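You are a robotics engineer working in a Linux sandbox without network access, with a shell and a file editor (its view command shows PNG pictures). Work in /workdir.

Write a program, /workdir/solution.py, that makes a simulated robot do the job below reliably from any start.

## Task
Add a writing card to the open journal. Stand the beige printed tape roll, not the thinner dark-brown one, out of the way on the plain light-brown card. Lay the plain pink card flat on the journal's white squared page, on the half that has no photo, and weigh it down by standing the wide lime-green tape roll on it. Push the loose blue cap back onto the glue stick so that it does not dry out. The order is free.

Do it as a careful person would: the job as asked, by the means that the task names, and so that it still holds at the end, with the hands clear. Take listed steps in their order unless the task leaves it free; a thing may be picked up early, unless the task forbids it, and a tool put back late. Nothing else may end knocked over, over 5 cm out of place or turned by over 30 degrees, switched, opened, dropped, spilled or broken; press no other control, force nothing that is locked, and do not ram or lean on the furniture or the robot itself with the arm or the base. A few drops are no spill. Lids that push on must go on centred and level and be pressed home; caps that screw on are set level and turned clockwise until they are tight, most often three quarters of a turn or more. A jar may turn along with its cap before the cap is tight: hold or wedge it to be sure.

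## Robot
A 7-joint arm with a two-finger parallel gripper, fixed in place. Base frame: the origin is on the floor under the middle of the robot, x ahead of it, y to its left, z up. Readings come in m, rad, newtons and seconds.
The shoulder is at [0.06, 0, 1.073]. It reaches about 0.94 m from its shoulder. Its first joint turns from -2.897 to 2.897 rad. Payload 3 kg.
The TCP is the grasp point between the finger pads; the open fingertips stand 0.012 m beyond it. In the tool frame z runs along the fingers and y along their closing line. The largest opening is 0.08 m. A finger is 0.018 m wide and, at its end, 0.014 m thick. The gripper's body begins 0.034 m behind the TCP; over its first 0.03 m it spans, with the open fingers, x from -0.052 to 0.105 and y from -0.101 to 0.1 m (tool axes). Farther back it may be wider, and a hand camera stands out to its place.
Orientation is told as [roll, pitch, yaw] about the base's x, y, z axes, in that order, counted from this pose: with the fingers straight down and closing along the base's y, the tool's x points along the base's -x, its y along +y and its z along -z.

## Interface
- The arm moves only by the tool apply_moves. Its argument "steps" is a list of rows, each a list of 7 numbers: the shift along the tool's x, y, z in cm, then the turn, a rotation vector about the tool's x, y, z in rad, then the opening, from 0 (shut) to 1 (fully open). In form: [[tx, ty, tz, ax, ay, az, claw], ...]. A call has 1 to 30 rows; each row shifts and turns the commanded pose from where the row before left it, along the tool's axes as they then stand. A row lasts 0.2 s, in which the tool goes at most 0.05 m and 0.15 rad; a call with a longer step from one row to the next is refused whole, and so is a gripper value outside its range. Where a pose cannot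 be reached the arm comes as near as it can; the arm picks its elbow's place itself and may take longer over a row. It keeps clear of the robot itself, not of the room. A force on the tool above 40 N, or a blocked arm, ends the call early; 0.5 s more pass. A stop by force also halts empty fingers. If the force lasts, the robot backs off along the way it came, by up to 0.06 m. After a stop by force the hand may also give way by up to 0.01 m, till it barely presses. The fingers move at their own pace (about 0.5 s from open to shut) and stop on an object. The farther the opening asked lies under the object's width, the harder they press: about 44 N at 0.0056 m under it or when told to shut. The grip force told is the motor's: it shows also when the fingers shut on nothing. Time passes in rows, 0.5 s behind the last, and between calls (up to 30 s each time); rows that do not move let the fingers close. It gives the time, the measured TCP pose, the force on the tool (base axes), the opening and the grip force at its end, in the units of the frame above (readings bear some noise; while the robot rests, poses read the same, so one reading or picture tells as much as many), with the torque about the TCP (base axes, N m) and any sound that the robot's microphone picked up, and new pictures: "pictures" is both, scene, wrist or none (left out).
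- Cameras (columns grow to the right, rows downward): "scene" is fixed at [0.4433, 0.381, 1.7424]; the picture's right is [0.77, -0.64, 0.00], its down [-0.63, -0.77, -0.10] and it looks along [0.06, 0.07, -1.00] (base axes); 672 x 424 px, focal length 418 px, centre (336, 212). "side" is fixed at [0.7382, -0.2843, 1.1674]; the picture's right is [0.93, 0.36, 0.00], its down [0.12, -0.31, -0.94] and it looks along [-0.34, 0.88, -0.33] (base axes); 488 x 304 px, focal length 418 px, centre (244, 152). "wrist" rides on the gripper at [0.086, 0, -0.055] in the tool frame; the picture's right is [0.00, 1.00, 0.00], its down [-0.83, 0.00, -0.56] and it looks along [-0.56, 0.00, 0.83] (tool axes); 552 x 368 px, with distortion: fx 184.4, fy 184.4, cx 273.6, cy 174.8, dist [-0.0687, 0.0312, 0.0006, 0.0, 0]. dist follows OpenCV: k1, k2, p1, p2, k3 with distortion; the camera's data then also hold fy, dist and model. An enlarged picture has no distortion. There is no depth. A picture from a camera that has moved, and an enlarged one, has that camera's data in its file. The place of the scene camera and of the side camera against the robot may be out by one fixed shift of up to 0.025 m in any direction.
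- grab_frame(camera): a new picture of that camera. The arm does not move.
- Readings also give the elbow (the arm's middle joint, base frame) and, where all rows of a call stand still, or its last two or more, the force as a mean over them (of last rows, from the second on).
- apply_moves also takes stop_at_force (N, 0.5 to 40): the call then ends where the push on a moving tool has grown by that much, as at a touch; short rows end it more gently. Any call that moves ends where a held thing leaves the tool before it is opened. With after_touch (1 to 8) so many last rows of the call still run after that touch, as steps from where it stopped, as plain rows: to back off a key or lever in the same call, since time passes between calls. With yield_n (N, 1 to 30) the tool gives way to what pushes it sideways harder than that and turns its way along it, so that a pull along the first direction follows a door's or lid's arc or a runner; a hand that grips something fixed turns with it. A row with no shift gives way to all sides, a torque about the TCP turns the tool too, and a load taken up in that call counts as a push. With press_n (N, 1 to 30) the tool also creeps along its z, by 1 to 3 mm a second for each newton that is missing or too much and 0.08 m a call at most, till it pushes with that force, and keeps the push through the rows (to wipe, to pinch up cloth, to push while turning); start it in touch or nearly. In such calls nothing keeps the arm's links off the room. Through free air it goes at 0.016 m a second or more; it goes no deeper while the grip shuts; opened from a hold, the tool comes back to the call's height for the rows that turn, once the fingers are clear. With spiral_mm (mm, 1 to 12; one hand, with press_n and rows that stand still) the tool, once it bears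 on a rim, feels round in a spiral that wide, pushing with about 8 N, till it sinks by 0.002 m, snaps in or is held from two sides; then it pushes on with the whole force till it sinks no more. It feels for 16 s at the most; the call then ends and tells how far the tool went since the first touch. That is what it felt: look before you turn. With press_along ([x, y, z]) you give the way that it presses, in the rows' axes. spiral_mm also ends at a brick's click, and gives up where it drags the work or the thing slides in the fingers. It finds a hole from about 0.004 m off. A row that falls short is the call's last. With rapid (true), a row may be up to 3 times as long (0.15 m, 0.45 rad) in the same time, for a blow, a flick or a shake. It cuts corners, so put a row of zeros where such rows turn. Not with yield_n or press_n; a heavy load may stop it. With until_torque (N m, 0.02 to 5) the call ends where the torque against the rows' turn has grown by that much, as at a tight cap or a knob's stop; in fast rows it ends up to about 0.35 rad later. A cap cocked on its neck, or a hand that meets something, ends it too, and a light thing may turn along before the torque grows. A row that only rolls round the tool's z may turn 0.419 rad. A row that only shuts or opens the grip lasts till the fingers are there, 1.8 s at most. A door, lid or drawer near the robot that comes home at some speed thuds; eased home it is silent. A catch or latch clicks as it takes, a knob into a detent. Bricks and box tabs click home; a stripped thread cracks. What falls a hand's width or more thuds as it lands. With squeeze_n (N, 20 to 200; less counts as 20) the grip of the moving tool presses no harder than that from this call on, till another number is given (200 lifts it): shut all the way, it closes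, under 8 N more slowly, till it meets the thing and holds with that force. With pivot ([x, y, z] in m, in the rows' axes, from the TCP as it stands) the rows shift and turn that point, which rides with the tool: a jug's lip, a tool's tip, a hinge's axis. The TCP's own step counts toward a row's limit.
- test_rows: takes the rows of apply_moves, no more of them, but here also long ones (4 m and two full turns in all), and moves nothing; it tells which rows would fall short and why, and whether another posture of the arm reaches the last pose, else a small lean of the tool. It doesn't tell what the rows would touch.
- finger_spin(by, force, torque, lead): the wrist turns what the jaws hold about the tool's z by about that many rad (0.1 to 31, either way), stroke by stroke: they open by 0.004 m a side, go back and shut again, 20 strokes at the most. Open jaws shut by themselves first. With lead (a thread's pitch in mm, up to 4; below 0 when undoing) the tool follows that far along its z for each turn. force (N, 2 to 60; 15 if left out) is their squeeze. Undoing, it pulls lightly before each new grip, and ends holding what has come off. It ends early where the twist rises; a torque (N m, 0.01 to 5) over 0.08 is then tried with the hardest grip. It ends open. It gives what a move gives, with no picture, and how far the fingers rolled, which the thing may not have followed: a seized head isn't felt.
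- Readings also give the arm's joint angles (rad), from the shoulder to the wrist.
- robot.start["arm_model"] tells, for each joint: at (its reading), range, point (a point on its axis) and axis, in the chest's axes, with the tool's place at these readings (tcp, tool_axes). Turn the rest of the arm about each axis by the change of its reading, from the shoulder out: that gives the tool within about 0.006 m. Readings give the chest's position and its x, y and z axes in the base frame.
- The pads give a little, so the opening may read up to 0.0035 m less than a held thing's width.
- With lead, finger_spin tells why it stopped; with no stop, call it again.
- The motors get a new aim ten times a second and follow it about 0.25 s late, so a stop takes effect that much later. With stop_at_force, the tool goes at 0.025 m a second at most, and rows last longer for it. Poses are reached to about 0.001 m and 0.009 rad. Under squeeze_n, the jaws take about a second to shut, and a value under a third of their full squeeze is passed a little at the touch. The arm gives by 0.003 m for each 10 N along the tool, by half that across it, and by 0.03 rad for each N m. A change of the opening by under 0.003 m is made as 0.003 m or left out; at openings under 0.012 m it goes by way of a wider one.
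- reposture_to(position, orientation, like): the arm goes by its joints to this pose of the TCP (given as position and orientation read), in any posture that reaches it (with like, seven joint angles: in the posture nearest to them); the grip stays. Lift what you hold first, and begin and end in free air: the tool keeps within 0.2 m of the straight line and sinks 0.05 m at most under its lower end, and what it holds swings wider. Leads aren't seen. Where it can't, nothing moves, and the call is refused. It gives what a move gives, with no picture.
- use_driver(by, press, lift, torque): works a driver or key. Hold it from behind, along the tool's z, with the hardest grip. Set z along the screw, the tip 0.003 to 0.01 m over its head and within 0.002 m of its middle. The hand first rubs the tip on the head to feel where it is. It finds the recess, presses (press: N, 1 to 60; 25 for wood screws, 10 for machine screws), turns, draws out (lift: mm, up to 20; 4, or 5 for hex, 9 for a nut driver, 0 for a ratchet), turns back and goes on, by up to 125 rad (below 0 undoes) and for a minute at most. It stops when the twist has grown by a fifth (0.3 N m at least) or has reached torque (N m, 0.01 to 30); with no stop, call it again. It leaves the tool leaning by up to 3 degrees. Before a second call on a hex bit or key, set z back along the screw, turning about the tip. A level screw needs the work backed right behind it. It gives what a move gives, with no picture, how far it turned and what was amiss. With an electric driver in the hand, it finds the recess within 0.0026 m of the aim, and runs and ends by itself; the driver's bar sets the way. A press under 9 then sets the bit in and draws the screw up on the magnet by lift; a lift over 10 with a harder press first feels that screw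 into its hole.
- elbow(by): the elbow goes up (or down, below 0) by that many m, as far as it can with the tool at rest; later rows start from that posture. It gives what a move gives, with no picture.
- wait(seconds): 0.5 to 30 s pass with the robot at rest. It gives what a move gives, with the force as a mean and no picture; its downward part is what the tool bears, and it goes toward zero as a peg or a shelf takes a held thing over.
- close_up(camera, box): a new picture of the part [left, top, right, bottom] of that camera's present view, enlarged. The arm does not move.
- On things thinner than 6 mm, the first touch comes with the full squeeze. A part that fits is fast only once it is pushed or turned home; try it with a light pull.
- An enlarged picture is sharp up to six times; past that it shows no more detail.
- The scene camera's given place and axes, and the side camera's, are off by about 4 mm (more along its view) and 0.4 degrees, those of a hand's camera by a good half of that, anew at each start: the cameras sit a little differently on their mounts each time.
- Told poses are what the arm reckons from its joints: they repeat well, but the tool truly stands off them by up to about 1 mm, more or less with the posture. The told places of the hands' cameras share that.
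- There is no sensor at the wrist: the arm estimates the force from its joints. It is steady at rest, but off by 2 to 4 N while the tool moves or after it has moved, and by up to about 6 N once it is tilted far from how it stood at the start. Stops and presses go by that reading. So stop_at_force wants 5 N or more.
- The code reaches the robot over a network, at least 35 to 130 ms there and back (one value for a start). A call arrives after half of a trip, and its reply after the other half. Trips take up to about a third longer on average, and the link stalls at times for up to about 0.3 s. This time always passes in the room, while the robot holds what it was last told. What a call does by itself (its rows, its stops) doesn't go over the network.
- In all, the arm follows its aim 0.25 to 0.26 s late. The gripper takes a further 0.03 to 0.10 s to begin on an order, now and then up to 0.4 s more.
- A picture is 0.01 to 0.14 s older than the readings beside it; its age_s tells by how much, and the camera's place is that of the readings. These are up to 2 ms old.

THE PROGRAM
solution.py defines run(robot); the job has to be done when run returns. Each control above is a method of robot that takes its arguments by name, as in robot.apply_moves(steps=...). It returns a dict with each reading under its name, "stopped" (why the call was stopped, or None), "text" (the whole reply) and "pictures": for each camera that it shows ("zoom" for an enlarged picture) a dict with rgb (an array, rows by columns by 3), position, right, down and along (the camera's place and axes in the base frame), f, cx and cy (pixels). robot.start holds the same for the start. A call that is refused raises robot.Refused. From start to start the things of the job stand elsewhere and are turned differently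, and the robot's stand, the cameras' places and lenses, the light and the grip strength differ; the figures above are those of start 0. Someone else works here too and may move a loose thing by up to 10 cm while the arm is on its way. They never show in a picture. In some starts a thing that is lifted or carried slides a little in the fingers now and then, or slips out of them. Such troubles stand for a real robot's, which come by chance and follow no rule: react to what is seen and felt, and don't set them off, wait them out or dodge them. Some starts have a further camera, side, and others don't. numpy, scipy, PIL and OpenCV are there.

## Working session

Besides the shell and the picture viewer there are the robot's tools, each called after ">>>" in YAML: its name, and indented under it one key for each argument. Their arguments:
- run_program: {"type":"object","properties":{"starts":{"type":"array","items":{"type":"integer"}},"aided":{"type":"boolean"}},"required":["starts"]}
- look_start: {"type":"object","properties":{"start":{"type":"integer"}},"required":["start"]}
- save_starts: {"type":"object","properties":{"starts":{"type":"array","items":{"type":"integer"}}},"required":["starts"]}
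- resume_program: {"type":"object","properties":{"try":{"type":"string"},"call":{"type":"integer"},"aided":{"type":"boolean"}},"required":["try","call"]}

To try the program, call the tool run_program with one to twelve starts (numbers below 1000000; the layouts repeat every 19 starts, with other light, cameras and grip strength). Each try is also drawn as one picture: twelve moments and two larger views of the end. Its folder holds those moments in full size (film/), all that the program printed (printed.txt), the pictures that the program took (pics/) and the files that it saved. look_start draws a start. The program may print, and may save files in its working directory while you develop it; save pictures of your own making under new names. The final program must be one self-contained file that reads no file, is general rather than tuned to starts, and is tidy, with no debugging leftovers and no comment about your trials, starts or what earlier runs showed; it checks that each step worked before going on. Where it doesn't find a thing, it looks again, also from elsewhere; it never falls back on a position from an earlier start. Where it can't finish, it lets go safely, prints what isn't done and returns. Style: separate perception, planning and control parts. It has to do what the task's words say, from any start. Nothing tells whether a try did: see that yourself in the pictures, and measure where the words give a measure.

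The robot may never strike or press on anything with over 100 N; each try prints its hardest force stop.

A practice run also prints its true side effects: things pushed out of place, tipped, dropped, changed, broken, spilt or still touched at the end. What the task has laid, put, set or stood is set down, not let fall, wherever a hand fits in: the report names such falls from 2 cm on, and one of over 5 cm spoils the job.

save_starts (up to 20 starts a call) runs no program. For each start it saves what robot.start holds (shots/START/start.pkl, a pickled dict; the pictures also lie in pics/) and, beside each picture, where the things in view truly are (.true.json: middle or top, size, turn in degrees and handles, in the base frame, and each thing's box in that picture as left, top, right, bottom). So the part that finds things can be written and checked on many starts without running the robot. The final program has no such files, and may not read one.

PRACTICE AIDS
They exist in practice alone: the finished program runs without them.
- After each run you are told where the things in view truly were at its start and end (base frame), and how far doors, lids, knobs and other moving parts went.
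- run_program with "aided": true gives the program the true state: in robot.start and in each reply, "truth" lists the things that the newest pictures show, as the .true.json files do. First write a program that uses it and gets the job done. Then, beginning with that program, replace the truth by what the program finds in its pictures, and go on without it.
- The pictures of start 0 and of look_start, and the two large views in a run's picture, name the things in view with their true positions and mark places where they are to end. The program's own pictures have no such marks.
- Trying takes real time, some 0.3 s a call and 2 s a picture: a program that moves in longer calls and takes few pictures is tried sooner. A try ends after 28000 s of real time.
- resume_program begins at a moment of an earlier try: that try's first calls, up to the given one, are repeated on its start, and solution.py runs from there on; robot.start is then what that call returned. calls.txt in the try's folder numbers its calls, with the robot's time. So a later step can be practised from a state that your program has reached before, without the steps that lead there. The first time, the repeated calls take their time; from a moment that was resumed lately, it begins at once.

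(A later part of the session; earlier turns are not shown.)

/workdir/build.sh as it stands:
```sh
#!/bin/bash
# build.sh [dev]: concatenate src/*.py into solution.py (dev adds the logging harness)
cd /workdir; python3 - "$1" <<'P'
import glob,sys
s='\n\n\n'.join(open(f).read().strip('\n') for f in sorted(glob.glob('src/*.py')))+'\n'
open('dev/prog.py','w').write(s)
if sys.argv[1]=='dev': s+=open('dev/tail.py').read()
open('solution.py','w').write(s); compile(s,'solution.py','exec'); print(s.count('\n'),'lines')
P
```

>>> run_program:
  starts: [408,421]
  aided: true

```text
start 408: the program ran to its end; ended at 539 s after 343 calls; force stops 0; side effects: none; picture: runs/067_start408/film.png
truly, at the start (base frame, m): vintage label tape roll middle [0.598, 0.552, 0.767], turned 152.0 degrees; kraft journalling card middle [0.228, 0.457, 0.75], turned -107.0 degrees; pink journalling card middle [0.327, 0.315, 0.75], turned 86.0 degrees; squared page lower half top [0.58, 0.55, 0.754], turned -43.0 degrees; wide lime tape roll middle [0.417, 0.758, 0.766], turned 112.0 degrees; glue stick middle [0.637, -0.063, 0.79], turned -111.0 degrees; pen cap middle [0.254, 0.664, 0.756], turned -43.0 degrees; black journal pen middle [0.214, 0.701, 0.755], turned -43.0 degrees; glue cap middle [0.566, 0.269, 0.764], turned -45.0 degrees
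truly, at the end (base frame, m): vintage label tape roll middle [0.229, 0.457, 0.763], turned 175.0 degrees; kraft journalling card middle [0.229, 0.457, 0.75], turned -107.0 degrees; pink journalling card middle [0.58, 0.552, 0.755], turned 135.0 degrees; squared page lower half top [0.58, 0.55, 0.754], turned -43.0 degrees; wide lime tape roll middle [0.582, 0.554, 0.771], turned 121.0 degrees; glue stick middle [0.637, -0.062, 0.79], turned -111.0 degrees; glue cap middle [0.637, -0.062, 0.829], turned -79.0 degrees; double-sided tape roll middle [0.761, 0.212, 0.754], turned -138.0 degrees; botanical book page middle [0.804, 0.269, 0.75], its own corners [[0.714, 0.233, 0.75], [0.822, 0.175, 0.75], [0.893, 0.305, 0.75], [0.785, 0.363, 0.75]], 100% lying open; playground photo middle [0.791, 0.285, 0.751], its own corners [[0.728, 0.261, 0.751], [0.791, 0.218, 0.751], [0.854, 0.31, 0.751], [0.791, 0.353, 0.751]], 100% lying open; poem page middle [0.878, 0.233, 0.751], its own corners [[0.762, 0.275, 0.751], [0.814, 0.128, 0.75], [0.991, 0.192, 0.763], [0.942, 0.338, 0.75]], 100% lying open; small kraft tape roll middle [0.731, 0.344, 0.756], turned -123.0 degrees
truly, parts that move: squared page turns from 0 (shut) to 180 (open) degrees: 180 at the start, 180 to 180 on the way, 180 at the end; journal front cover turns from 0 (shut) to 180 (open) degrees: 180 at the start, 180 to 180 on the way, 180 at the end; checked page turns from 0 (shut) to 180 (open) degrees: -0 at the start, -0 to -0 on the way, -0 at the end; tea-stained page turns from 0 (shut) to 180 (open) degrees: -0 at the start, -0 to -0 on the way, -0 at the end; blue page turns from 0 (shut) to 180 (open) degrees: -0 at the start, -0 to -0 on the way, -0 at the end; bead page marker turns from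 -100 (shut) to 100 (open) degrees: 0.4 at the start, 0.4 to 0.4 on the way, 0.4 at the end; bead page marker turns from -100 (shut) to 100 (open) degrees: 0.4 at the start, 0.4 to 0.4 on the way, 0.4 at the end; wallet flap turns from 179 (shut) to 0 (open) degrees: -0 at the start, -0 to -0 on the way, -0 at the end
staged True 0.838 -> 0.874 rim 0.085
All done.
card [3.1 1. ] -2 lime [4.4 0.2] beige [-0.5 -0.8] |

start 421: the program ran to its end; ended at 424 s after 284 calls; force stops 1, the hardest at 40 N; side effects: none; picture: runs/067_start421/film.png
truly, at the start (base frame, m): vintage label tape roll middle [0.631, 0.505, 0.767], turned -54.0 degrees; kraft journalling card middle [0.302, 0.394, 0.75], turned 59.0 degrees; pink journalling card middle [0.405, 0.268, 0.75], turned 140.0 degrees; squared page lower half top [0.65, 0.48, 0.754], turned -43.0 degrees; wide lime tape roll middle [0.487, 0.687, 0.766], turned 112.0 degrees; glue stick middle [0.774, -0.097, 0.79], turned 30.0 degrees
truly, at the end (base frame, m): vintage label tape roll middle [0.301, 0.394, 0.763], turned -37.0 degrees; kraft journalling card middle [0.302, 0.394, 0.75], turned 59.0 degrees; pink journalling card middle [0.65, 0.481, 0.755], turned 135.0 degrees; squared page lower half top [0.65, 0.48, 0.754], turned -43.0 degrees; wide lime tape roll middle [0.65, 0.481, 0.771], turned 121.0 degrees; glue stick middle [0.773, -0.097, 0.79], turned 30.0 degrees; glue cap middle [0.773, -0.097, 0.829], turned -69.0 degrees; double-sided tape roll middle [0.832, 0.142, 0.754], turned -138.0 degrees; botanical book page middle [0.874, 0.199, 0.75], its own corners [[0.785, 0.163, 0.75], [0.893, 0.104, 0.75], [0.963, 0.235, 0.75], [0.855, 0.293, 0.75]],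 100% lying open; playground photo middle [0.862, 0.215, 0.751], its own corners [[0.799, 0.19, 0.751], [0.862, 0.147, 0.751], [0.925, 0.239, 0.751], [0.862, 0.283, 0.751]], 100% lying open; poem page middle [0.949, 0.162, 0.751], its own corners [[0.833, 0.204, 0.751], [0.884, 0.057, 0.75], [1.062, 0.122, 0.763], [1.013, 0.267, 0.75]], 100% lying open; small kraft tape roll middle [0.802, 0.274, 0.756], turned -123.0 degrees; navy tape roll middle [0.89, 0.263, 0.757], turned -29.0 degrees; charcoal tape roll middle [0.936, 0.241, 0.761], turned 18.0 degrees; peach paper sheet middle [0.948, 0.231, 0.75], its own corners [[0.844, 0.196, 0.75], [0.959, 0.121, 0.75], [1.053, 0.267, 0.75], [0.938, 0.341, 0.75]], 100% lying open; scalloped note card middle [0.946, 0.26, 0.751], its own corners [[0.908, 0.262, 0.751], [0.964, 0.226, 0.751], [0.985, 0.259, 0.75], [0.929, 0.295, 0.751]], 100% lying open
truly, parts that move: squared page turns from 0 (shut) to 180 (open) degrees: 180 at the start, 180 to 180 on the way, 180 at the end; journal front cover turns from 0 (shut) to 180 (open) degrees: 180 at the start, 180 to 180 on the way, 180 at the end; checked page turns from 0 (shut) to 180 (open) degrees: -0 at the start, -0 to -0 on the way, -0 at the end; tea-stained page turns from 0 (shut) to 180 (open) degrees: -0 at the start, -0 to -0 on the way, -0 at the end; blue page turns from 0 (shut) to 180 (open) degrees: -0 at the start, -0 to -0 on the way, -0 at the end; bead page marker turns from -100 (shut) to 100 (open) degrees: 0.4 at the start, 0.4 to 0.4 on the way, 0.4 at the end; bead page marker turns from -100 (shut) to 100 (open) degrees: 0.4 at the start, 0.4 to 0.4 on the way, 0.4 at the end; wallet flap turns from 179 (shut) to 0 (open) degrees: -0 at the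 start, -0 to -0 on the way, -0 at the end
staged True 0.809 -> 0.868 rim 0.05
All done.
card [0.1 1.3] -2 lime [0.7 0. ] beige [-0.1  0.4] |
```

```bash
cd /workdir; grep -n -i -B5 -A4 "force of\|force on\|40 N\|stopped in row.*force" runs/067_start421/log.txt | grep -v stop_at_force | cut -c1-220 | head -30; grep -h PRINT runs/067_*/log.txt; grep -h -A12 "^carry lime" runs/067_start408/log.txt | grep -E "SEE|TRUE" | tail -8 | cut -c1-140; ./build.sh dev
```

```text
55-  #69 apply 1  t 70.9 [0.4056, 0.268, 0.9003] F [0.4, -1.1, 1.4] w 0.0299 q0.4,0.0  
56-  #70 apply 5  t 72.6 [0.4048, 0.2669, 0.8129] F [-0.7, 0.6, -0.1] w 0.0299 q0.4,-0.3  
57-   TRUE pink jour [0.389, 0.191, 0.75] 140.0 0
62-correct_height
63-  -> (array([-0.0001,  0.0005, -0.    ]), np.float64(0.7498))
64-  #75 apply 8  t 87.1 [0.405, 0.2686, 0.9019] F [-0.2, -1.8, -0.2] w 0.0299 q0.5,0.0  
65-locate lime roll
--
162-  slide 4 [0.388  0.1905 0.7498 0.8722] [0.4275 0.1357 0.7498 0.8493] [ 4.71 -0.17  0.06 12.  ] 0.7
163-  #144 apply 12  t 194.8 [0.3866, 0.1937, 0.8752] F [0.4, -0.8, -0.6] w 0.0605 q0.6,0.4  
164-  #145 apply 4  t 196.2 [0.3861, 0.1938, 0.7973] F [0.8, 1.1, -1.2] w 0.0605 q0.6,0.1  
165-  #146 SEE pink card [0.3877 0.1904 0.7498] 49.9 score 1.00  err [-1.3 -0.6]
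169-   TRUE pink jour [0.429, 0.135, 0.75] 139.0 0
170-  #150 apply 25  t 209.1 [0.4281, 0.1348, 0.7752] F [0.6, -0.4, 0.2] w 0.0605 q0.4,0.0  
171-  #151 apply 7  t 211.1 [0.4281, 0.1348, 0.9041] F [-1.7, -0.2, 0.8] w 0.0605 q0.6,0.3  
172-  #152 SEE pink card [0.4287 0.1349 0.7498] 48.3 score 0.00  err [-0.3 -0.1]
173-  slide 3 [0.4287 0.1349 0.7498 0.843 ] [0.4677 0.0803 0.7498 0.8222] [ 4.71 -0.17  0.06 12.  ] 0.5
174-  #154 apply 1  t 212.6 [0.4268, 0.1372, 0.9037] F [0.0, -1.0, 0.1] w 0.0605 q0.6,0.3  
175-  #155 apply 6  t 214.4 [0.4261, 0.1384, 0.7975] F [0.8, -0.7, 0.4] w 0.0605 q0.5,0.1  
176-  #156 SEE pink card [0.4285 0.1345 0.7498] 48.2 score 0.00  err [-0.5 -0.5]
180-   TRUE pink jour [0.469, 0.082, 0.75] 137.0 0
181-  #160 apply 25  t 226.8 [0.4675, 0.0803, 0.7759] F [1.4, -1.1, -0.6] w 0.0605 q0.4,-0.0  
182-  #161 apply 7  t 228.8 [0.4668, 0.0812, 0.9041] F [-0.2, -1.1, -0.7] w 0.0605 q0.5,0.3  
183-  #162 SEE pink card [0.4684 0.0812 0.7498] 46.8 score 0.00  err [-0.6 -0.8]
184-  slide 2 [0.4684 0.0812 0.7498 0.8163] [0.5071 0.0262 0.7498 0.7985] [ 4.71 -0.17  0.06 12.  ] 0.1
185-  #164 apply 1  t 230.0 [0.4658, 0.0839, 0.904] F [-1.1, 0.0, -0.6] w 0.0605 q0.5,0.2  
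186-  #165 apply 6  t 231.8 [0.4667, 0.0839, 0.7977] F [0.1, -0.9, 0.9] w 0.0605 q0.4,0.0  
187-  #166 SEE pink card [0.468  0.081  0.7498] 46.6 score 0.00  err [-1. -1.]
191-   TRUE pink jour [0.509, 0.026, 0.75] 136.0 0
192-  #170 apply 25  t 244.8 [0.5065, 0.0264, 0.7753] F [0.5, -0.1, -0.8] w 0.0605 q0.3,-0.0  
PRINT All done.
PRINT All done.
   TRUE wide lime [0.39, 0.809, 0.768] 143.0 0
   TRUE wide lime [0.392, 0.808, 0.815] 143.0 0
   TRUE wide lime [0.537, 0.53, 0.817] 121.0 0
  #289 SEE pink card [0.5826 0.5534 0.7539] 44.8 score 0.40  err [2.6 1.4]
   TRUE wide lime [0.582, 0.554, 0.816] 121.0 1
   TRUE wide lime [0.582, 0.554, 0.788] 121.0 0
   TRUE wide lime [0.582, 0.554, 0.778] 121.0 1
   TRUE wide lime [0.582, 0.554, 0.771] 121.0 1
1985 lines
```

>>> run_program:
  starts: [419,422,427,441]
  aided: true

```text
start 419: the program ran to its end; ended at 341 s after 251 calls; force stops 0; side effects: none; picture: runs/068_start419/film.png
truly, at the start (base frame, m): vintage label tape roll middle [0.451, 0.713, 0.767], turned -31.0 degrees; kraft journalling card middle [0.327, 0.509, 0.75], turned -103.0 degrees; pink journalling card middle [0.363, 0.333, 0.75], turned -77.0 degrees; squared page lower half top [0.471, 0.699, 0.754], turned 2.0 degrees; wide lime tape roll middle [0.209, 0.731, 0.766], turned 157.0 degrees; glue stick middle [0.757, 0.387, 0.79], turned 154.0 degrees
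truly, at the end (base frame, m): vintage label tape roll middle [0.327, 0.51, 0.763], turned -30.0 degrees; kraft journalling card middle [0.327, 0.509, 0.75], turned -103.0 degrees; pink journalling card middle [0.47, 0.7, 0.755], turned 0.0 degrees; squared page lower half top [0.471, 0.699, 0.754], turned 2.0 degrees; wide lime tape roll middle [0.468, 0.699, 0.771], turned 139.0 degrees; glue stick middle [0.758, 0.387, 0.79], turned 154.0 degrees; glue cap middle [0.758, 0.387, 0.829], turned -11.0 degrees; double-sided tape roll middle [0.838, 0.588, 0.754], turned -93.0 degrees; small kraft tape roll middle [0.723, 0.66, 0.756], turned -78.0 degrees; playground photo middle [0.808, 0.661, 0.751], its own corners [[0.78, 0.599, 0.751], [0.856, 0.613, 0.751], [0.835, 0.723, 0.751], [0.76, 0.709, 0.751]], 100% lying open; botanical book page middle [0.828, 0.658, 0.75], its own corners [[0.79, 0.57, 0.75], [0.908, 0.605, 0.75], [0.866, 0.747, 0.75], [0.748, 0.712, 0.75]], 100% lying open; bead page marker middle [0.537, 0.643, 0.755], turned to 0.4 degrees (shut -100.0, open 100.0); bead page marker middle [0.521, 0.642, 0.755], turned to 0.4 degrees (shut -100.0, open 100.0); black tape roll middle [0.717, 0.719, 0.756], turned -125.0 degrees; navy tape roll middle [0.794, 0.715, 0.757], turned 16.0 degrees; poem page middle [0.906, 0.685, 0.751], its own corners [[0.795, 0.633, 0.751], [0.935, 0.566, 0.75], [1.015, 0.737, 0.763], [0.878, 0.805, 0.75]], 100% lying open
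truly, parts that move: bead page marker turns from -100 (shut) to 100 (open) degrees: 0.4 at the start, 0.4 to 0.4 on the way, 0.4 at the end; bead page marker turns from -100 (shut) to 100 (open) degrees: 0.4 at the start, 0.4 to 0.4 on the way, 0.4 at the end; squared page turns from 0 (shut) to 180 (open) degrees: 180 at the start, 180 to 180 on the way, 180 at the end; journal front cover turns from 0 (shut) to 180 (open) degrees: 180 at the start, 180 to 180 on the way, 180 at the end; checked page turns from 0 (shut) to 180 (open) degrees: -0 at the start, -0 to -0 on the way, -0 at the end; tea-stained page turns from 0 (shut) to 180 (open) degrees: -0 at the start, -0 to -0 on the way, -0 at the end; blue page turns from 0 (shut) to 180 (open) degrees: -0 at the start, -0 to -0 on the way, -0 at the end; wallet flap turns from 179 (shut) to 0 (open) degrees: -0 at the start, -0 to -0 on the way, -0 at the end
All done.
card [-1.1  1.4] -1 lime [1.  0.7] beige [1.2 0.8] |

start 422: the program ran to its end; ended at 424 s after 325 calls; force stops 0; side effects: none; picture: runs/068_start422/film.png
truly, at the start (base frame, m): vintage label tape roll middle [0.485, 0.699, 0.767], turned 112.0 degrees; kraft journalling card middle [0.322, 0.464, 0.75], turned 156.0 degrees; pink journalling card middle [0.44, 0.406, 0.75], turned 154.0 degrees; squared page lower half top [0.471, 0.699, 0.754], turned 2.0 degrees; wide lime tape roll middle [0.209, 0.731, 0.766], turned 157.0 degrees; glue stick middle [0.726, 0.291, 0.79], turned -9.0 degrees; pen cap middle [0.16, 0.549, 0.756], turned 2.0 degrees; black journal pen middle [0.106, 0.547, 0.755], turned 2.0 degrees; meadow sticker photo middle [0.077, 0.616, 0.751], turned 0.0 degrees; floral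 washi strip middle [0.08, 0.692, 0.751], turned 1.0 degrees; beach sticker photo middle [-0.007, 0.616, 0.751], turned 0.0 degrees; sticker liner board middle [0.035, 0.68, 0.751], turned 0.0 degrees; star washi strip middle [0.08, 0.728, 0.751], turned -1.0 degrees; bead page marker middle [0.521, 0.642, 0.755], turned to 0.4 degrees (shut -100.0, open 100.0); vintage washi strip middle [-0.01, 0.692, 0.751], turned 2.0 degrees
truly, at the end (base frame, m): vintage label tape roll middle [0.323, 0.465, 0.763], turned 114.0 degrees; kraft journalling card middle [0.322, 0.464, 0.75], turned 156.0 degrees; pink journalling card middle [0.47, 0.7, 0.755], turned -180.0 degrees; squared page lower half top [0.471, 0.699, 0.754], turned 2.0 degrees; wide lime tape roll middle [0.47, 0.7, 0.771], turned 139.0 degrees; glue stick middle [0.727, 0.292, 0.79], turned -9.0 degrees; glue cap middle [0.727, 0.292, 0.829], turned -15.0 degrees; double-sided tape roll middle [0.838, 0.588, 0.754], turned -93.0 degrees; small kraft tape roll middle [0.723, 0.66, 0.756], turned -78.0 degrees; bead page marker middle [0.537, 0.643, 0.755], turned to 0.4 degrees (shut -100.0, open 100.0); bead page marker middle [0.521, 0.642, 0.755], turned to 0.4 degrees (shut -100.0, open 100.0); playground photo middle [0.808, 0.661, 0.751], its own corners [[0.78, 0.599, 0.751], [0.856, 0.613, 0.751], [0.835, 0.723, 0.751], [0.76, 0.709, 0.751]], 100% lying open; botanical book page middle [0.828, 0.658, 0.75], its own corners [[0.79, 0.57, 0.75], [0.908, 0.605, 0.75], [0.866, 0.747, 0.75], [0.748, 0.712, 0.75]], 100% lying open
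truly, parts that move: bead page marker turns from -100 (shut) to 100 (open) degrees: 0.4 at the start, 0.4 to 0.4 on the way, 0.4 at the end; bead page marker turns from -100 (shut) to 100 (open) degrees: 0.4 at the start, 0.4 to 0.4 on the way, 0.4 at the end; bead page marker turns from -100 (shut) to 100 (open) degrees: 0.4 at the start, 0.4 to 0.4 on the way, 0.4 at the end; squared page turns from 0 (shut) to 180 (open) degrees: 180 at the start, 180 to 180 on the way, 180 at the end; journal front cover turns from 0 (shut) to 180 (open) degrees: 180 at the start, 180 to 180 on the way, 180 at the end; checked page turns from 0 (shut) to 180 (open) degrees: -0 at the start, -0 to -0 on the way, -0 at the end; tea-stained page turns from 0 (shut) to 180 (open) degrees: -0 at the start, -0 to -0 on the way, -0 at the end; blue page turns from 0 (shut) to 180 (open) degrees: -0 at the start, -0 to -0 on the way, -0 at the end
All done.
card [0.2 0.9] -1 lime [ 1.1 -0.4] beige [ 1.2 -0.3] | #90 it slipped out of the fingers; #108 it slipped out of the fingers; #127 it slipped out of the fingers; #154 it slipped out of the fingers;

start 427: the program ran to its end; ended at 488 s after 315 calls; force stops 0; side effects: none; picture: runs/068_start427/film.png
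truly, at the start (base frame, m): vintage label tape roll middle [0.598, 0.552, 0.767], turned 152.0 degrees; kraft journalling card middle [0.228, 0.457, 0.75], turned -107.0 degrees; pink journalling card middle [0.327, 0.315, 0.75], turned 86.0 degrees; squared page lower half top [0.58, 0.55, 0.754], turned -43.0 degrees; wide lime tape roll middle [0.417, 0.758, 0.766], turned 112.0 degrees; glue stick middle [0.637, -0.063, 0.79], turned -111.0 degrees; glue cap middle [0.566, 0.269, 0.764], turned -45.0 degrees; small kraft tape roll middle [0.731, 0.344, 0.756], turned -123.0 degrees
truly, at the end (base frame, m): vintage label tape roll middle [0.229, 0.458, 0.763], turned 175.0 degrees; kraft journalling card middle [0.228, 0.458, 0.75], turned -107.0 degrees; pink journalling card middle [0.581, 0.55, 0.755], turned 135.0 degrees; squared page lower half top [0.58, 0.55, 0.754], turned -43.0 degrees; wide lime tape roll middle [0.581, 0.551, 0.771], turned 94.0 degrees; glue stick middle [0.636, -0.063, 0.79], turned -110.0 degrees; glue cap middle [0.636, -0.063, 0.829], turned -8.0 degrees; double-sided tape roll middle [0.761, 0.212, 0.754], turned -138.0 degrees; botanical book page middle [0.804, 0.269, 0.75], its own corners [[0.714, 0.233, 0.75], [0.822, 0.175, 0.75], [0.893, 0.305, 0.75], [0.785, 0.363, 0.75]], 100% lying open; playground photo middle [0.791, 0.285, 0.751], its own corners [[0.728, 0.261, 0.751], [0.791, 0.218, 0.751], [0.854, 0.31, 0.751], [0.791, 0.353, 0.751]], 100% lying open; poem page middle [0.878, 0.233, 0.751], its own corners [[0.762, 0.275, 0.751], [0.814, 0.128, 0.75], [0.991, 0.192, 0.763], [0.942, 0.338, 0.75]], 100% lying open; small kraft tape roll middle [0.731, 0.344, 0.756], turned -123.0 degrees
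truly, parts that move: squared page turns from 0 (shut) to 180 (open) degrees: 180 at the start, 180 to 180 on the way, 180 at the end; journal front cover turns from 0 (shut) to 180 (open) degrees: 180 at the start, 180 to 180 on the way, 180 at the end; checked page turns from 0 (shut) to 180 (open) degrees: -0 at the start, -0 to -0 on the way, -0 at the end; tea-stained page turns from 0 (shut) to 180 (open) degrees: -0 at the start, -0 to -0 on the way, -0 at the end; blue page turns from 0 (shut) to 180 (open) degrees: -0 at the start, -0 to -0 on the way, -0 at the end; bead page marker turns from -100 (shut) to 100 (open) degrees: 0.4 at the start, 0.4 to 0.4 on the way, 0.4 at the end; bead page marker turns from -100 (shut) to 100 (open) degrees: 0.4 at the start, 0.4 to 0.4 on the way, 0.4 at the end; wallet flap turns from 179 (shut) to 0 (open) degrees: -0 at the start, -0 to -0 on the way, -0 at the end
All done.
card [-0. -1.] -2 lime [1.4 1.1] beige [ 0.3 -0.1] | #227 it slipped out of the fingers;

start 441: the program ran to its end; ended at 327 s after 230 calls; force stops 0; side effects: none; picture: runs/068_start441/film.png
truly, at the start (base frame, m): vintage label tape roll middle [0.485, 0.699, 0.767], turned 112.0 degrees; kraft journalling card middle [0.322, 0.464, 0.75], turned 156.0 degrees; pink journalling card middle [0.44, 0.406, 0.75], turned 154.0 degrees; squared page lower half top [0.471, 0.699, 0.754], turned 2.0 degrees; wide lime tape roll middle [0.209, 0.731, 0.766], turned 157.0 degrees; glue stick middle [0.726, 0.291, 0.79], turned -9.0 degrees
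truly, at the end (base frame, m): vintage label tape roll middle [0.323, 0.466, 0.763], turned 113.0 degrees; kraft journalling card middle [0.322, 0.464, 0.75], turned 156.0 degrees; pink journalling card middle [0.469, 0.7, 0.755], turned -180.0 degrees; squared page lower half top [0.471, 0.699, 0.754], turned 2.0 degrees; wide lime tape roll middle [0.468, 0.698, 0.771], turned 138.0 degrees; glue stick middle [0.726, 0.291, 0.79], turned -9.0 degrees; glue cap middle [0.726, 0.291, 0.829], turned -16.0 degrees; double-sided tape roll middle [0.838, 0.588, 0.754], turned -93.0 degrees; small kraft tape roll middle [0.723, 0.66, 0.756], turned -78.0 degrees; bead page marker middle [0.537, 0.643, 0.755], turned to 0.4 degrees (shut -100.0, open 100.0); bead page marker middle [0.521, 0.642, 0.755], turned to 0.4 degrees (shut -100.0, open 100.0); playground photo middle [0.808, 0.661, 0.751], its own corners [[0.78, 0.599, 0.751], [0.856, 0.613, 0.751], [0.835, 0.723, 0.751], [0.76, 0.709, 0.751]], 100% lying open; botanical book page middle [0.828, 0.658, 0.75], its own corners [[0.79, 0.57, 0.75], [0.908, 0.605, 0.75], [0.866, 0.747, 0.75], [0.748, 0.712, 0.75]], 100% lying open
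truly, parts that move: bead page marker turns from -100 (shut) to 100 (open) degrees: 0.4 at the start, 0.4 to 0.4 on the way, 0.4 at the end; squared page turns from 0 (shut) to 180 (open) degrees: 180 at the start, 180 to 180 on the way, 180 at the end; journal front cover turns from 0 (shut) to 180 (open) degrees: 180 at the start, 180 to 180 on the way, 180 at the end; checked page turns from 0 (shut) to 180 (open) degrees: -0 at the start, -0 to -0 on the way, -0 at the end; tea-stained page turns from 0 (shut) to 180 (open) degrees: -0 at the start, -0 to -0 on the way, -0 at the end; blue page turns from 0 (shut) to 180 (open) degrees: -0 at the start, -0 to -0 on the way, -0 at the end; bead page marker turns from -100 (shut) to 100 (open) degrees: 0.4 at the start, 0.4 to 0.4 on the way, 0.4 at the end; bead page marker turns from -100 (shut) to 100 (open) degrees: 0.4 at the start, 0.4 to 0.4 on the way, 0.4 at the end
All done.
card [0.  1.9] -2 lime [-0.9  0.7] beige [ 1.5 -0.3] |
```

```bash
cd /workdir && ./build.sh && awk 'length>120' solution.py | head && python3 -c "import solution" && wc solution.py && cp solution.py dev/clean_v4.py && rm -rf dev/src_v4 && cp -r src dev/src_v4 && ls dev src
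```

```text
1916 lines
 1916 11285 98110 solution.py
dev:
base0.py
bowl.png
bowl.py
clean_v1.py
clean_v2.py
clean_v3.py
clean_v4.py
cmp.py
common.py
e1.py
e2.py
e3.py
e4.py
e5.py
e6.py
e7.py
ed.py
far.png
held.pkl
kin0.py
lib.py
m.py
m1026.png
m1026b.png
m1026c.png
mv.py
o.py
p_cam.py
prog.py
r.py
reach.py
src_v2
src_v3
src_v4
st.png
st.py
st2.py
st3.py
st4.py
t1.py
t10.py
t11.py
t12.py
t2.py
t20.py
t21.py
t22.py
t3.py
t30.py
t31.py
t32.py
t33.py
t34.py
t4.py
t5.py
t6.py
t7.py
t8.py
t9.py
tail.py
v.py
x1.py
x2.py
x3.py
y1.py
y10.py
y11.py
y12.py
y2.py
y3.py
y4.py
y5.py
y6.py
y7.py
y8.py
y9.py
z1_body.py
z2_body.py

src:
00_head.py
10_percept.py
20_plan.py
30_control.py
40_observer.py
50_job.py
```

```bash
cd /workdir && sed -n 1,420p solution.py
```

```text
"""Add a writing card to the open journal and cap the glue stick.

Parts: geometry, perception (pictures -> places of things), planning (places ->
poses and routes), control (poses -> robot calls) and the job itself.
Lengths are in metres and angles in radians, in the robot's base frame.
"""
import math
from collections import namedtuple

import cv2
import numpy as np
from scipy.optimize import least_squares
from scipy.spatial.transform import Rotation

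Cylinder = namedtuple("Cylinder", "radius height")

DESK_HEIGHT = 0.75                      # nominal; the hand measures it by touch
CARD_LENGTH, CARD_WIDTH = 0.102, 0.076
PAGE_HEIGHT = 0.004                     # of the squared page over the desk
PHOTO_LENGTH, PHOTO_WIDTH = 0.100, 0.074
PHOTO_OFFSET, PHOTO_TURN = 0.103, -0.028    # the photo against the middle of the free half
BORE_RADIUS = 0.015                     # of the tape rolls
CAP_RIMS = (0.0125, 0.0119)             # the radii of the cap's chamfered rims, below and above
STICK_SHOULDER = 0.065                  # the cap's rim rests here when it is home
STICK_BANDS = (0.013, 0.060)            # the dark label lies between these heights
CYLINDERS = {"beige roll": Cylinder(0.023, 0.025), "lime roll": Cylinder(0.0275, 0.032),
             "cap": Cylinder(0.0131, 0.028), "glue stick": Cylinder(0.0131, 0.081),
             "capped stick": Cylinder(0.0131, 0.093)}
JOURNAL = np.array([(-0.06, -0.165), (0.165, 0.055)])   # its corners, from the middle of the free half

FINGERTIP = 0.0125                      # beyond the TCP
MAX_OPENING = 0.08
UP = np.array([0.0, 0.0, 1.0])


class Setback(Exception):
    """A step did not go as planned; it may be tried again."""


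class NotFound(Setback):
    """A thing is nowhere to be seen."""


class NoRoom(Setback):
    """The hand cannot get at a thing."""


class Clinging(Exception):
    """The glue stick stays on a finger, so the hand must not move on."""


SETBACKS = (Setback, LookupError, ValueError)       # also a thing that was never seen, or a fit that fails


# ---------------------------------------------------------------- geometry

Pose = namedtuple("Pose", "position axes")
FINGERS_DOWN = np.diag([-1.0, 1.0, -1.0])


def turn(vector):
    return Rotation.from_rotvec(np.asarray(vector, float)).as_matrix()


def turn_between(axes_from, axes_to):
    """The rotation vector, in the first axes, that leads to the second."""
    return Rotation.from_matrix(axes_from.T @ axes_to).as_rotvec()


def heading(angle):
    return np.array([math.cos(angle), math.sin(angle), 0.0])


def bearing(vector):
    return math.atan2(vector[1], vector[0])


def wrap(angle, period=2 * math.pi):
    return (angle + period / 2) % period - period / 2


def gap(a, b):
    """Level distance between two points."""
    return math.hypot(a[0] - b[0], a[1] - b[1])


def at_height(point, z):
    return np.array([point[0], point[1], z])


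def ramp(value, zero, one):
    return np.clip((value - zero) / (one - zero), 0.0, 1.0)


def grid(xs, ys, zs=(0.0,)):
    return np.stack(np.meshgrid(xs, ys, zs, indexing="ij"), -1).reshape(-1, 3)


def arcs(radii, heights, first=-180, last=165, count=24):
    """Points on level circles round the z axis, between two angles given in degrees."""
    r, z, a = grid(radii, heights, np.radians(np.linspace(first, last, count))).T
    return np.stack([r * np.cos(a), r * np.sin(a), z], -1)


def rim(length, width, count=7):
    """Points round a level rectangle and their outward normals."""
    s = np.linspace(-0.42, 0.42, count)
    ends, sides = grid([-length / 2, length / 2], s * width), grid(s * length, [-width / 2, width / 2])
    return np.vstack([ends, sides]), np.vstack([np.sign(ends) * [1, 0, 0], np.sign(sides) * [0, 1, 0]])


def ball(centre, radius):
    return centre + radius * np.vstack([np.eye(3), -np.eye(3)])


def placed(points, position, yaw):
    """Local points, turned about z and shifted; position and yaw may be arrays of many places."""
    cos, sin = np.cos(yaw)[..., None], np.sin(yaw)[..., None]
    x, y, z = points.T
    turned = np.stack([cos * x - sin * y, sin * x + cos * y, z + 0 * cos], -1)
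    return turned + np.asarray(position)[..., None, :]


# ---------------------------------------------------------------- perception

Sighting = namedtuple("Sighting", "position yaw score lying", defaults=[False])     # position: the middle of the foot
Shape = namedtuple("Shape", "parts seed symmetry")          # symmetry None: round, it faces the camera
Edge = namedtuple("Edge", "point inward")                   # the desk's near edge


class View:
    """A picture with its camera model, and its colours as they differ from the desk's."""

    def __init__(self, picture, shift=(0.0, 0.0, 0.0), blockers=()):
        self.rgb = np.asarray(picture["rgb"])
        self.height, self.width = self.rgb.shape[:2]
        self.origin = np.asarray(picture["position"], float) + shift
        self.axes = np.array([picture["right"], picture["down"], picture["along"]], float)
        self.focal = np.array([picture["f"], picture.get("fy", picture["f"])], float)
        self.centre = np.array([picture["cx"], picture["cy"]], float) - 0.5
        self.dist = np.zeros(5) if picture.get("dist") is None else np.asarray(picture["dist"], float)
        self.clear = np.ones((self.height, self.width), np.float32)
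        for points in blockers:
            ahead = points[(points - self.origin) @ self.axes[2] > 0.01]
            if len(ahead) > 2:
                pixels = np.clip(self.project(ahead), -3000, 3000).astype(np.int32)
                cv2.fillConvexPoly(self.clear, cv2.convexHull(pixels), 0.0)
        self.light, self.red, self.yellow = self._against_desk()
        self._colours = {}

    def _against_desk(self):
        """Log brightness, red-green and yellow-blue, each less the value of the bare desk nearby."""
        r, g, b = np.moveaxis(np.log(cv2.GaussianBlur(self.rgb.astype(np.float32), (0, 0), 0.6) + 6), -1, 0)
        tones = np.dstack([(r + g + b) / 3, r - g, (r + g) / 2 - b])
        small = cv2.resize(tones, None, fx=0.25, fy=0.25, interpolation=cv2.INTER_AREA)
        light, red, yellow = np.moveaxis(small, -1, 0)
        rough = cv2.morphologyEx(light, cv2.MORPH_GRADIENT, np.ones((3, 3), np.uint8))
        usable = (rough < 0.12) & (light < 5.5) & (cv2.resize(self.clear, light.shape[::-1]) > 0.99)
        greyness = np.exp(-((red - 0.05) / 0.2) ** 2 - ((yellow - 0.12) / 0.3) ** 2)
        votes, reds, yellows = np.histogram2d(red.ravel(), yellow.ravel(), 60, [(-0.5, 0.7)] * 2,
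                                              weights=(usable * greyness * np.exp(light)).ravel())
        i, j = np.unravel_index(cv2.GaussianBlur(votes, (0, 0), 1.0).argmax(), votes.shape)
        desk = np.zeros_like(small) + np.float32([0, reds[i] + 0.01, yellows[j] + 0.01])
        for _ in range(3):
            alike = usable & (np.abs(red - desk[..., 1]) < 0.05) & (np.abs(yellow - desk[..., 2]) < 0.08)
            weight = (alike & (light > desk[..., 0] - 0.25)).astype(np.float32)[..., None] + 1e-12
            sums = np.dstack([small * weight, weight])
            sums = cv2.GaussianBlur(sums, (0, 0), 5) + 0.02 * cv2.GaussianBlur(sums, (0, 0), 16) \
                + 1e-4 * sums.mean((0, 1))
            desk = sums[..., :3] / sums[..., 3:]
        return np.moveaxis(tones - cv2.resize(desk, (self.width, self.height)), -1, 0).copy()

    def colour(self, name):
        if name not in self._colours:
            if name.startswith("not "):
                self._colours[name] = 1 - self.colour(name[4:])
            else:
                self._colours[name] = COLOURS[name](self.light, self.red, self.yellow).astype(np.float32)
        return self._colours[name]

    def project(self, points):
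        """Pixels of points in the base frame; those behind the lens land far outside the picture."""
        local = (np.asarray(points, float) - self.origin) @ self.axes.T
        x, y = np.moveaxis(np.clip(local[..., :2] / np.maximum(local[..., 2:], 1e-3), -9, 9), -1, 0)
        if self.dist.any():
            k1, k2, p1, p2, k3 = self.dist
            r2 = x * x + y * y
            gain = 1 + r2 * (k1 + r2 * (k2 + r2 * k3))
            x, y = (x * gain + 2 * p1 * x * y + p2 * (r2 + 2 * x * x),
                    y * gain + p1 * (r2 + 2 * y * y) + 2 * p2 * x * y)
        return np.where(local[..., 2:] > 1e-3, np.stack([x, y], -1) * self.focal + self.centre, -1e4)

    @staticmethod
    def read(image, pixels):
        """The image's values at a 2-D array of pixels; 0 outside it."""
        pixels = pixels.astype(np.float32)
        return cv2.remap(image, pixels[..., 0], pixels[..., 1], cv2.INTER_LINEAR)


COLOURS = {
    "pink": lambda v, r, y: ramp(r, .06, .12) * ramp(r, .55, .4) * ramp(r - y, -.12, -.02) * ramp(v, -1.1, -.7),
    "tan": lambda v, r, y: ramp(y, .2, .34) * ramp(r, .07, .14) * ramp(y - r, .03, .12) * ramp(v, -1.5, -1.1),
    "beige": lambda v, r, y: ramp(y, .14, .28) * ramp(r, -.02, .04) * ramp(v, -1.8, -1.3),
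    "lime": lambda v, r, y: ramp(y, .3, .55) * ramp(r, .08, 0),
    "blue": lambda v, r, y: ramp(y, -.18, -.38) * ramp(r, -.1, -.3),
    "dark": lambda v, r, y: ramp(v, -.45, -.85),
    "hole": lambda v, r, y: np.maximum(ramp(v, -.35, -.75) * ramp(y, .42, .25), ramp(v, -1.2, -1.6) * ramp(y, .9, .6)),
    "bluish": lambda v, r, y: ramp(y + r, -.06, -.4) * ramp(v, -.15, -.4),
    "grey": lambda v, r, y: (.6 + .4 * ramp(v, -.1, -.5)) * ramp(np.hypot(r, y), .5, .25),
    "desk": lambda v, r, y: ramp(np.hypot(r, .7 * y), .17, .09) * ramp(v, -1.15, -.7),
    "paper": lambda v, r, y: ramp(np.hypot(r, .7 * (y + .08)), .17, .1) * ramp(v, -.6, -.3),
    "paper or pink": lambda v, r, y: np.maximum(COLOURS["paper"](v, r, y), COLOURS["pink"](v, r, y)),
    "bright": lambda v, r, y: ramp(np.hypot(r, y), .15, .3) * ramp(v, -1.2, -.8),
}


def around(colour, cylinder, power, margins=(0.003, 0.007)):
    """Parts just outside the outline of a standing cylinder seen from +x: before, behind, left and right."""
    radii, heights = cylinder.radius + np.array(margins), np.linspace(0, cylinder.height, 4)
    return [(colour, points, power) for points in (
        arcs(radii, [0], -60, 60, 5), arcs(radii, [cylinder.height], 120, 240, 5),
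        arcs(radii, heights, 90, 90, 1), arcs(radii, heights, -90, -90, 1))]


def flank(cylinder, heights):
    return arcs([cylinder.radius], heights, -55, 55, 5)


def card_shape(colour):
    points, normals = rim(CARD_LENGTH, CARD_WIDTH)
    inside = np.vstack([points - margin * normals for margin in (0.002, 0.006, 0.018)])
    outside = np.vstack([points + margin * normals for margin in (0.002, 0.007)])
    return Shape([(colour, inside, 1.5), ("not " + colour, outside, 1.5)], (colour, [0, 0.028, 0]), math.pi)


def roll_shape(roll, top_colour, flank_colour):
    top = arcs([BORE_RADIUS + 0.002, roll.radius - 0.002], [roll.height], count=11, last=147)
    bore = arcs([0.005, BORE_RADIUS - 0.004], [roll.height], count=8, last=135)
    return Shape([(top_colour, top, 2), ("hole", bore, 1.2),
                  (flank_colour, flank(roll, np.array([0.2, 0.5, 0.8]) * roll.height), 0.3),
                  *around("not " + top_colour, roll, 0.08, (0.002, 0.004))],
                 (top_colour, [0, roll.radius - 0.005, roll.height]), None)


def cap_shape(cap):
    top = arcs([0.005, cap.radius - 0.002], [cap.height], count=8, last=135)
    return Shape([("blue", np.vstack([top, flank(cap, [0.003, 0.01, 0.018, 0.025])]), 1.2),
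                  *around("not blue", cap, 0.4, (0.002, 0.005)), *around("desk", cap, 0.25, (0.005, 0.012))],
                 ("blue", [cap.radius - 0.003, 0, cap.height - 0.006]), None)


def stick_shape(stick):
    """Two blue bands with a grey or black label between them, under a pale tip."""
    foot, band = np.array([0.003, 0.009]), np.array([0.061, 0.063])
    beside = arcs([stick.radius + 0.004, stick.radius + 0.009], np.r_[foot, band], -90, 90, 2)
    tip = arcs([0.002, 0.006], [stick.height], count=4, last=90)
    return Shape([("bluish", flank(stick, foot), 0.8), ("bluish", flank(stick, band), 0.8),
                  ("grey", flank(stick, np.linspace(0.018, 0.053, 5)), 1), ("desk", tip, 0.7),
                  ("not blue", beside, 2), *around("desk", stick, 0.08, (0.004, 0.012))],
                 ("bluish", [stick.radius, 0, 0.006]), None)


def capped_shape(stick):
    """A blue foot and a blue head with the label between them."""
    foot, head = np.array([0.003, 0.009]), np.linspace(0.062, 0.09, 8)
    beside = arcs([stick.radius + 0.004, stick.radius + 0.009], np.r_[foot, head], -90, 90, 2)
    return Shape([("bluish", flank(stick, foot), 0.8), ("bluish", flank(stick, head), 2),
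                  ("not blue", flank(stick, np.linspace(0.018, 0.053, 5)), 1), ("not blue", beside, 2),
                  *around("not blue", stick, 0.3)], ("bluish", [stick.radius, 0, 0.006]), None)


def page_shape():
    """The journal about the middle of its free half page; x points to the photo, y away from the spine."""
    middle = np.array([PHOTO_OFFSET, 0, PAGE_HEIGHT])
    photo = middle + grid(np.linspace(-0.045, 0.045, 7), np.linspace(-0.032, 0.032, 5))
    margins = [middle + grid(np.linspace(-0.045, 0.045, 7), [side * (PHOTO_WIDTH / 2 + 0.004)]) for side in (-1, 1)]
    free = grid(np.linspace(-0.04, 0.046, 7), np.linspace(-0.042, 0.042, 5), [PAGE_HEIGHT])
    facing = grid(np.linspace(-0.038, 0.14, 7), [-0.06, -0.095, -0.13], [PAGE_HEIGHT])
    beyond = grid([-0.08], np.linspace(-0.13, 0.04, 7))
    return Shape([("dark", photo, 1), *[("paper", margin, 0.4) for margin in margins], ("paper or pink", free, 0.7),
                  ("bright", facing, 0.5), ("desk", beyond, 0.5)], ("dark", middle), 2 * math.pi)


SHAPES = {"pink card": card_shape("pink"), "brown card": card_shape("tan"), "page": page_shape(),
          "beige roll": roll_shape(CYLINDERS["beige roll"], "tan", "beige"),
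          "lime roll": roll_shape(CYLINDERS["lime roll"], "lime", "lime"),
          "cap": cap_shape(CYLINDERS["cap"]), "glue stick": stick_shape(CYLINDERS["glue stick"]),
          "capped stick": capped_shape(CYLINDERS["capped stick"])}


def shape_yaws(view, shape, positions, yaws):
    if shape.symmetry:
        return yaws
    return np.arctan2(view.origin[1] - positions[:, 1], view.origin[0] - positions[:, 0])


def shape_scores(view, shape, positions, yaws):
    """How well the shape fits at each of many places, from 0 to 1; hidden points count as doubtful."""
    yaws = shape_yaws(view, shape, positions, yaws)
    scores = np.ones(len(positions))
    for first in range(0, len(positions), 5000):
        batch = slice(first, first + 5000)
        for colour, points, power in shape.parts:
            pixels = view.project(placed(points, positions[batch], yaws[batch]))
            clear = view.read(view.clear, pixels)
            support = view.read(view.colour(colour), pixels) * clear + 0.3 * (1 - clear)
            scores[batch] *= (0.02 + 0.98 * support.mean(1)) ** power
    return scores


def find_shape(view, shape, centre, radius, allowed=None, count=1):
    """The best places for a shape within a radius of a centre and at its height, best first."""
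    step = 0.008 if shape.symmetry else 0.004
    span = np.arange(-radius, radius + step / 2, step)
    spots = grid(span, span)
    spots = spots[np.hypot(spots[:, 0], spots[:, 1]) <= radius] + centre
    if allowed is not None:
        spots = spots[allowed(spots)]
    seed_colour, seed_point = shape.seed
    seed_image = cv2.dilate(view.colour(seed_colour) * view.clear, np.ones((3, 3), np.uint8))
    places = []
    for yaw in np.arange(0, shape.symmetry or 0.1, math.pi / 18):
        yaws = shape_yaws(view, shape, spots, np.full(len(spots), yaw))
        u, v = np.rint(view.project(placed(np.array([seed_point], float), spots, yaws)[:, 0])).astype(int).T
        hit = (u >= 0) & (v >= 0) & (u < view.width) & (v < view.height)
        hit[hit] = seed_image[v[hit], u[hit]] > 0.4
        places.append(np.column_stack([spots[hit], yaws[hit]]))
    places = np.vstack(places)
    sketch = shape._replace(parts=[(colour, points[::3], power) for colour, points, power in shape.parts])
    scores = shape_scores(view, sketch, places[:, :3], places[:, 3])
    found = []
    while len(found) < count + 3 and len(scores) and scores.max() > 0:
        best = places[scores.argmax()]
        scores[np.hypot(*(places[:, :2] - best[:2]).T) < 0.025] = 0
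        found.append(climb(view, shape, best, step))
    found.sort(key=lambda sighting: -sighting.score)
    return [s for i, s in enumerate(found) if all(gap(s.position, t.position) > 0.02 for t in found[:i])][:count]


def climb(view, shape, place, step):
    """Improve a place (x, y, z, yaw) on ever finer grids."""
    offsets = np.linspace(-1, 1, 5)
    moves = grid(offsets, offsets, offsets * 20 if shape.symmetry else [0.0])
    moves = np.insert(moves, 2, 0.0, axis=1)
    for size in (step, step / 2, step / 4):
        places = place + moves * size
        scores = shape_scores(view, shape, places[:, :3], places[:, 3])
        place = np.average(places, 0, np.exp((scores / scores.max() - 1) / 0.01))
    return Sighting(place[:3], place[3], scores.max())


Piece = namedtuple("Piece", "image points normals tangents")    # of an outline; the image is brighter inside


def find_edges(view, piece, reach):
    """Near each point of a piece: the edge's pixel, its normal in the picture, its sureness; whether it is in view."""
    offsets = np.linspace(-1, 1, 41)
    normals = np.cross(piece.tangents, piece.points - view.origin)
    normals *= (np.sign((normals * piece.normals).sum(1)) / np.linalg.norm(normals, axis=1))[:, None]
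    pixels = view.project(piece.points[:, None] + reach * offsets[:, None] * normals[:, None])
    drops = -np.gradient(cv2.GaussianBlur(view.read(piece.image, pixels), (7, 1), 1.2), axis=1)
    peak = (drops * (1 - 0.5 * offsets ** 2)).argmax(1)
    strength = drops[np.arange(len(peak)), peak]
    crest = np.maximum(drops - 0.5 * strength[:, None], 0) * (np.abs(np.arange(41) - peak[:, None]) < 9)
    edge = piece.points + reach * ((crest @ offsets) / (crest.sum(1) + 1e-9))[:, None] * normals
    along = view.project(edge + 1e-3 * piece.tangents) - view.project(edge)
    across = along[:, ::-1] * [1, -1] / (np.linalg.norm(along, axis=1, keepdims=True) + 1e-9)
    seen = view.read(view.clear, pixels).min(1) > 0.99
    typical = max(np.percentile(strength[seen], 70), 0.005) if seen.any() else 1.0
    return view.project(edge), across, seen * ramp(strength / typical, 0.15, 0.6), seen


def fit_outline(view, outline, guess, reaches, pull=1.0):
    """Adjust a model's numbers till its outline(numbers), a list of pieces, lies on the picture's edges.

    pull holds each number to its guess (pixels per unit). Returns the numbers and the
    share of the visible outline that lies on an edge."""
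    numbers = guess = np.array(guess, float)
    distance = np.linalg.norm(outline(guess)[0].points.mean(0) - view.origin)
    slack = 1 + 0.0003 * view.focal[0] / distance       # pixels by which a true edge may miss the model
    for reach in reaches:
        found = [find_edges(view, piece, reach) for piece in outline(numbers)]
        targets, across, weights, seen = (np.concatenate(column) for column in zip(*found))

        def misses(values):
            pixels = view.project(np.vstack([piece.points for piece in outline(values)]))
            return ((pixels - targets) * across).sum(1)

        numbers = least_squares(lambda values: np.r_[misses(values) * weights, (values - guess) * pull], numbers,
                                loss="soft_l1", f_scale=slack / 4, x_scale=1e-3).x
    return numbers, float(weights @ (np.abs(misses(numbers)) < slack) / max(seen.sum(), 0.5 * len(seen)))


def level_piece(image, points, normals, position, yaw):
    normals = placed(normals, np.zeros(3), yaw)
    return Piece(image, placed(points, position, yaw), normals, np.cross(UP, normals))


def fit_card(view, sighting, image, free_height=False):
    """A card's place from its edges; with free_height its distance follows from its size."""
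    points, normals = rim(CARD_LENGTH, CARD_WIDTH, 12)
    numbers, share = fit_outline(view, lambda n: [level_piece(image, points, normals, n[:3], n[3])],
                                 [*sighting.position, sighting.yaw], (0.007, 0.004, 0.003),
                                 np.array([1, 1, 1 if free_height else 1e5, 1]))
    return Sighting(numbers[:3], numbers[3], sighting.score), share


def fit_page(view, sighting):
    """The free half page's place from the rim of the photo on the other half."""
    points, normals = rim(PHOTO_LENGTH, PHOTO_WIDTH, 10)
    dark, z = -view.light, sighting.position[2]

    def outline(n):
        middle = at_height(n, z + PAGE_HEIGHT) + PHOTO_OFFSET * heading(n[2])
        return [level_piece(dark, points, normals, middle, n[2] + PHOTO_TURN)]

    numbers, share = fit_outline(view, outline, [*sighting.position[:2], sighting.yaw], (0.008, 0.005, 0.003))
    return Sighting(at_height(numbers, z), numbers[2], sighting.score), share
```

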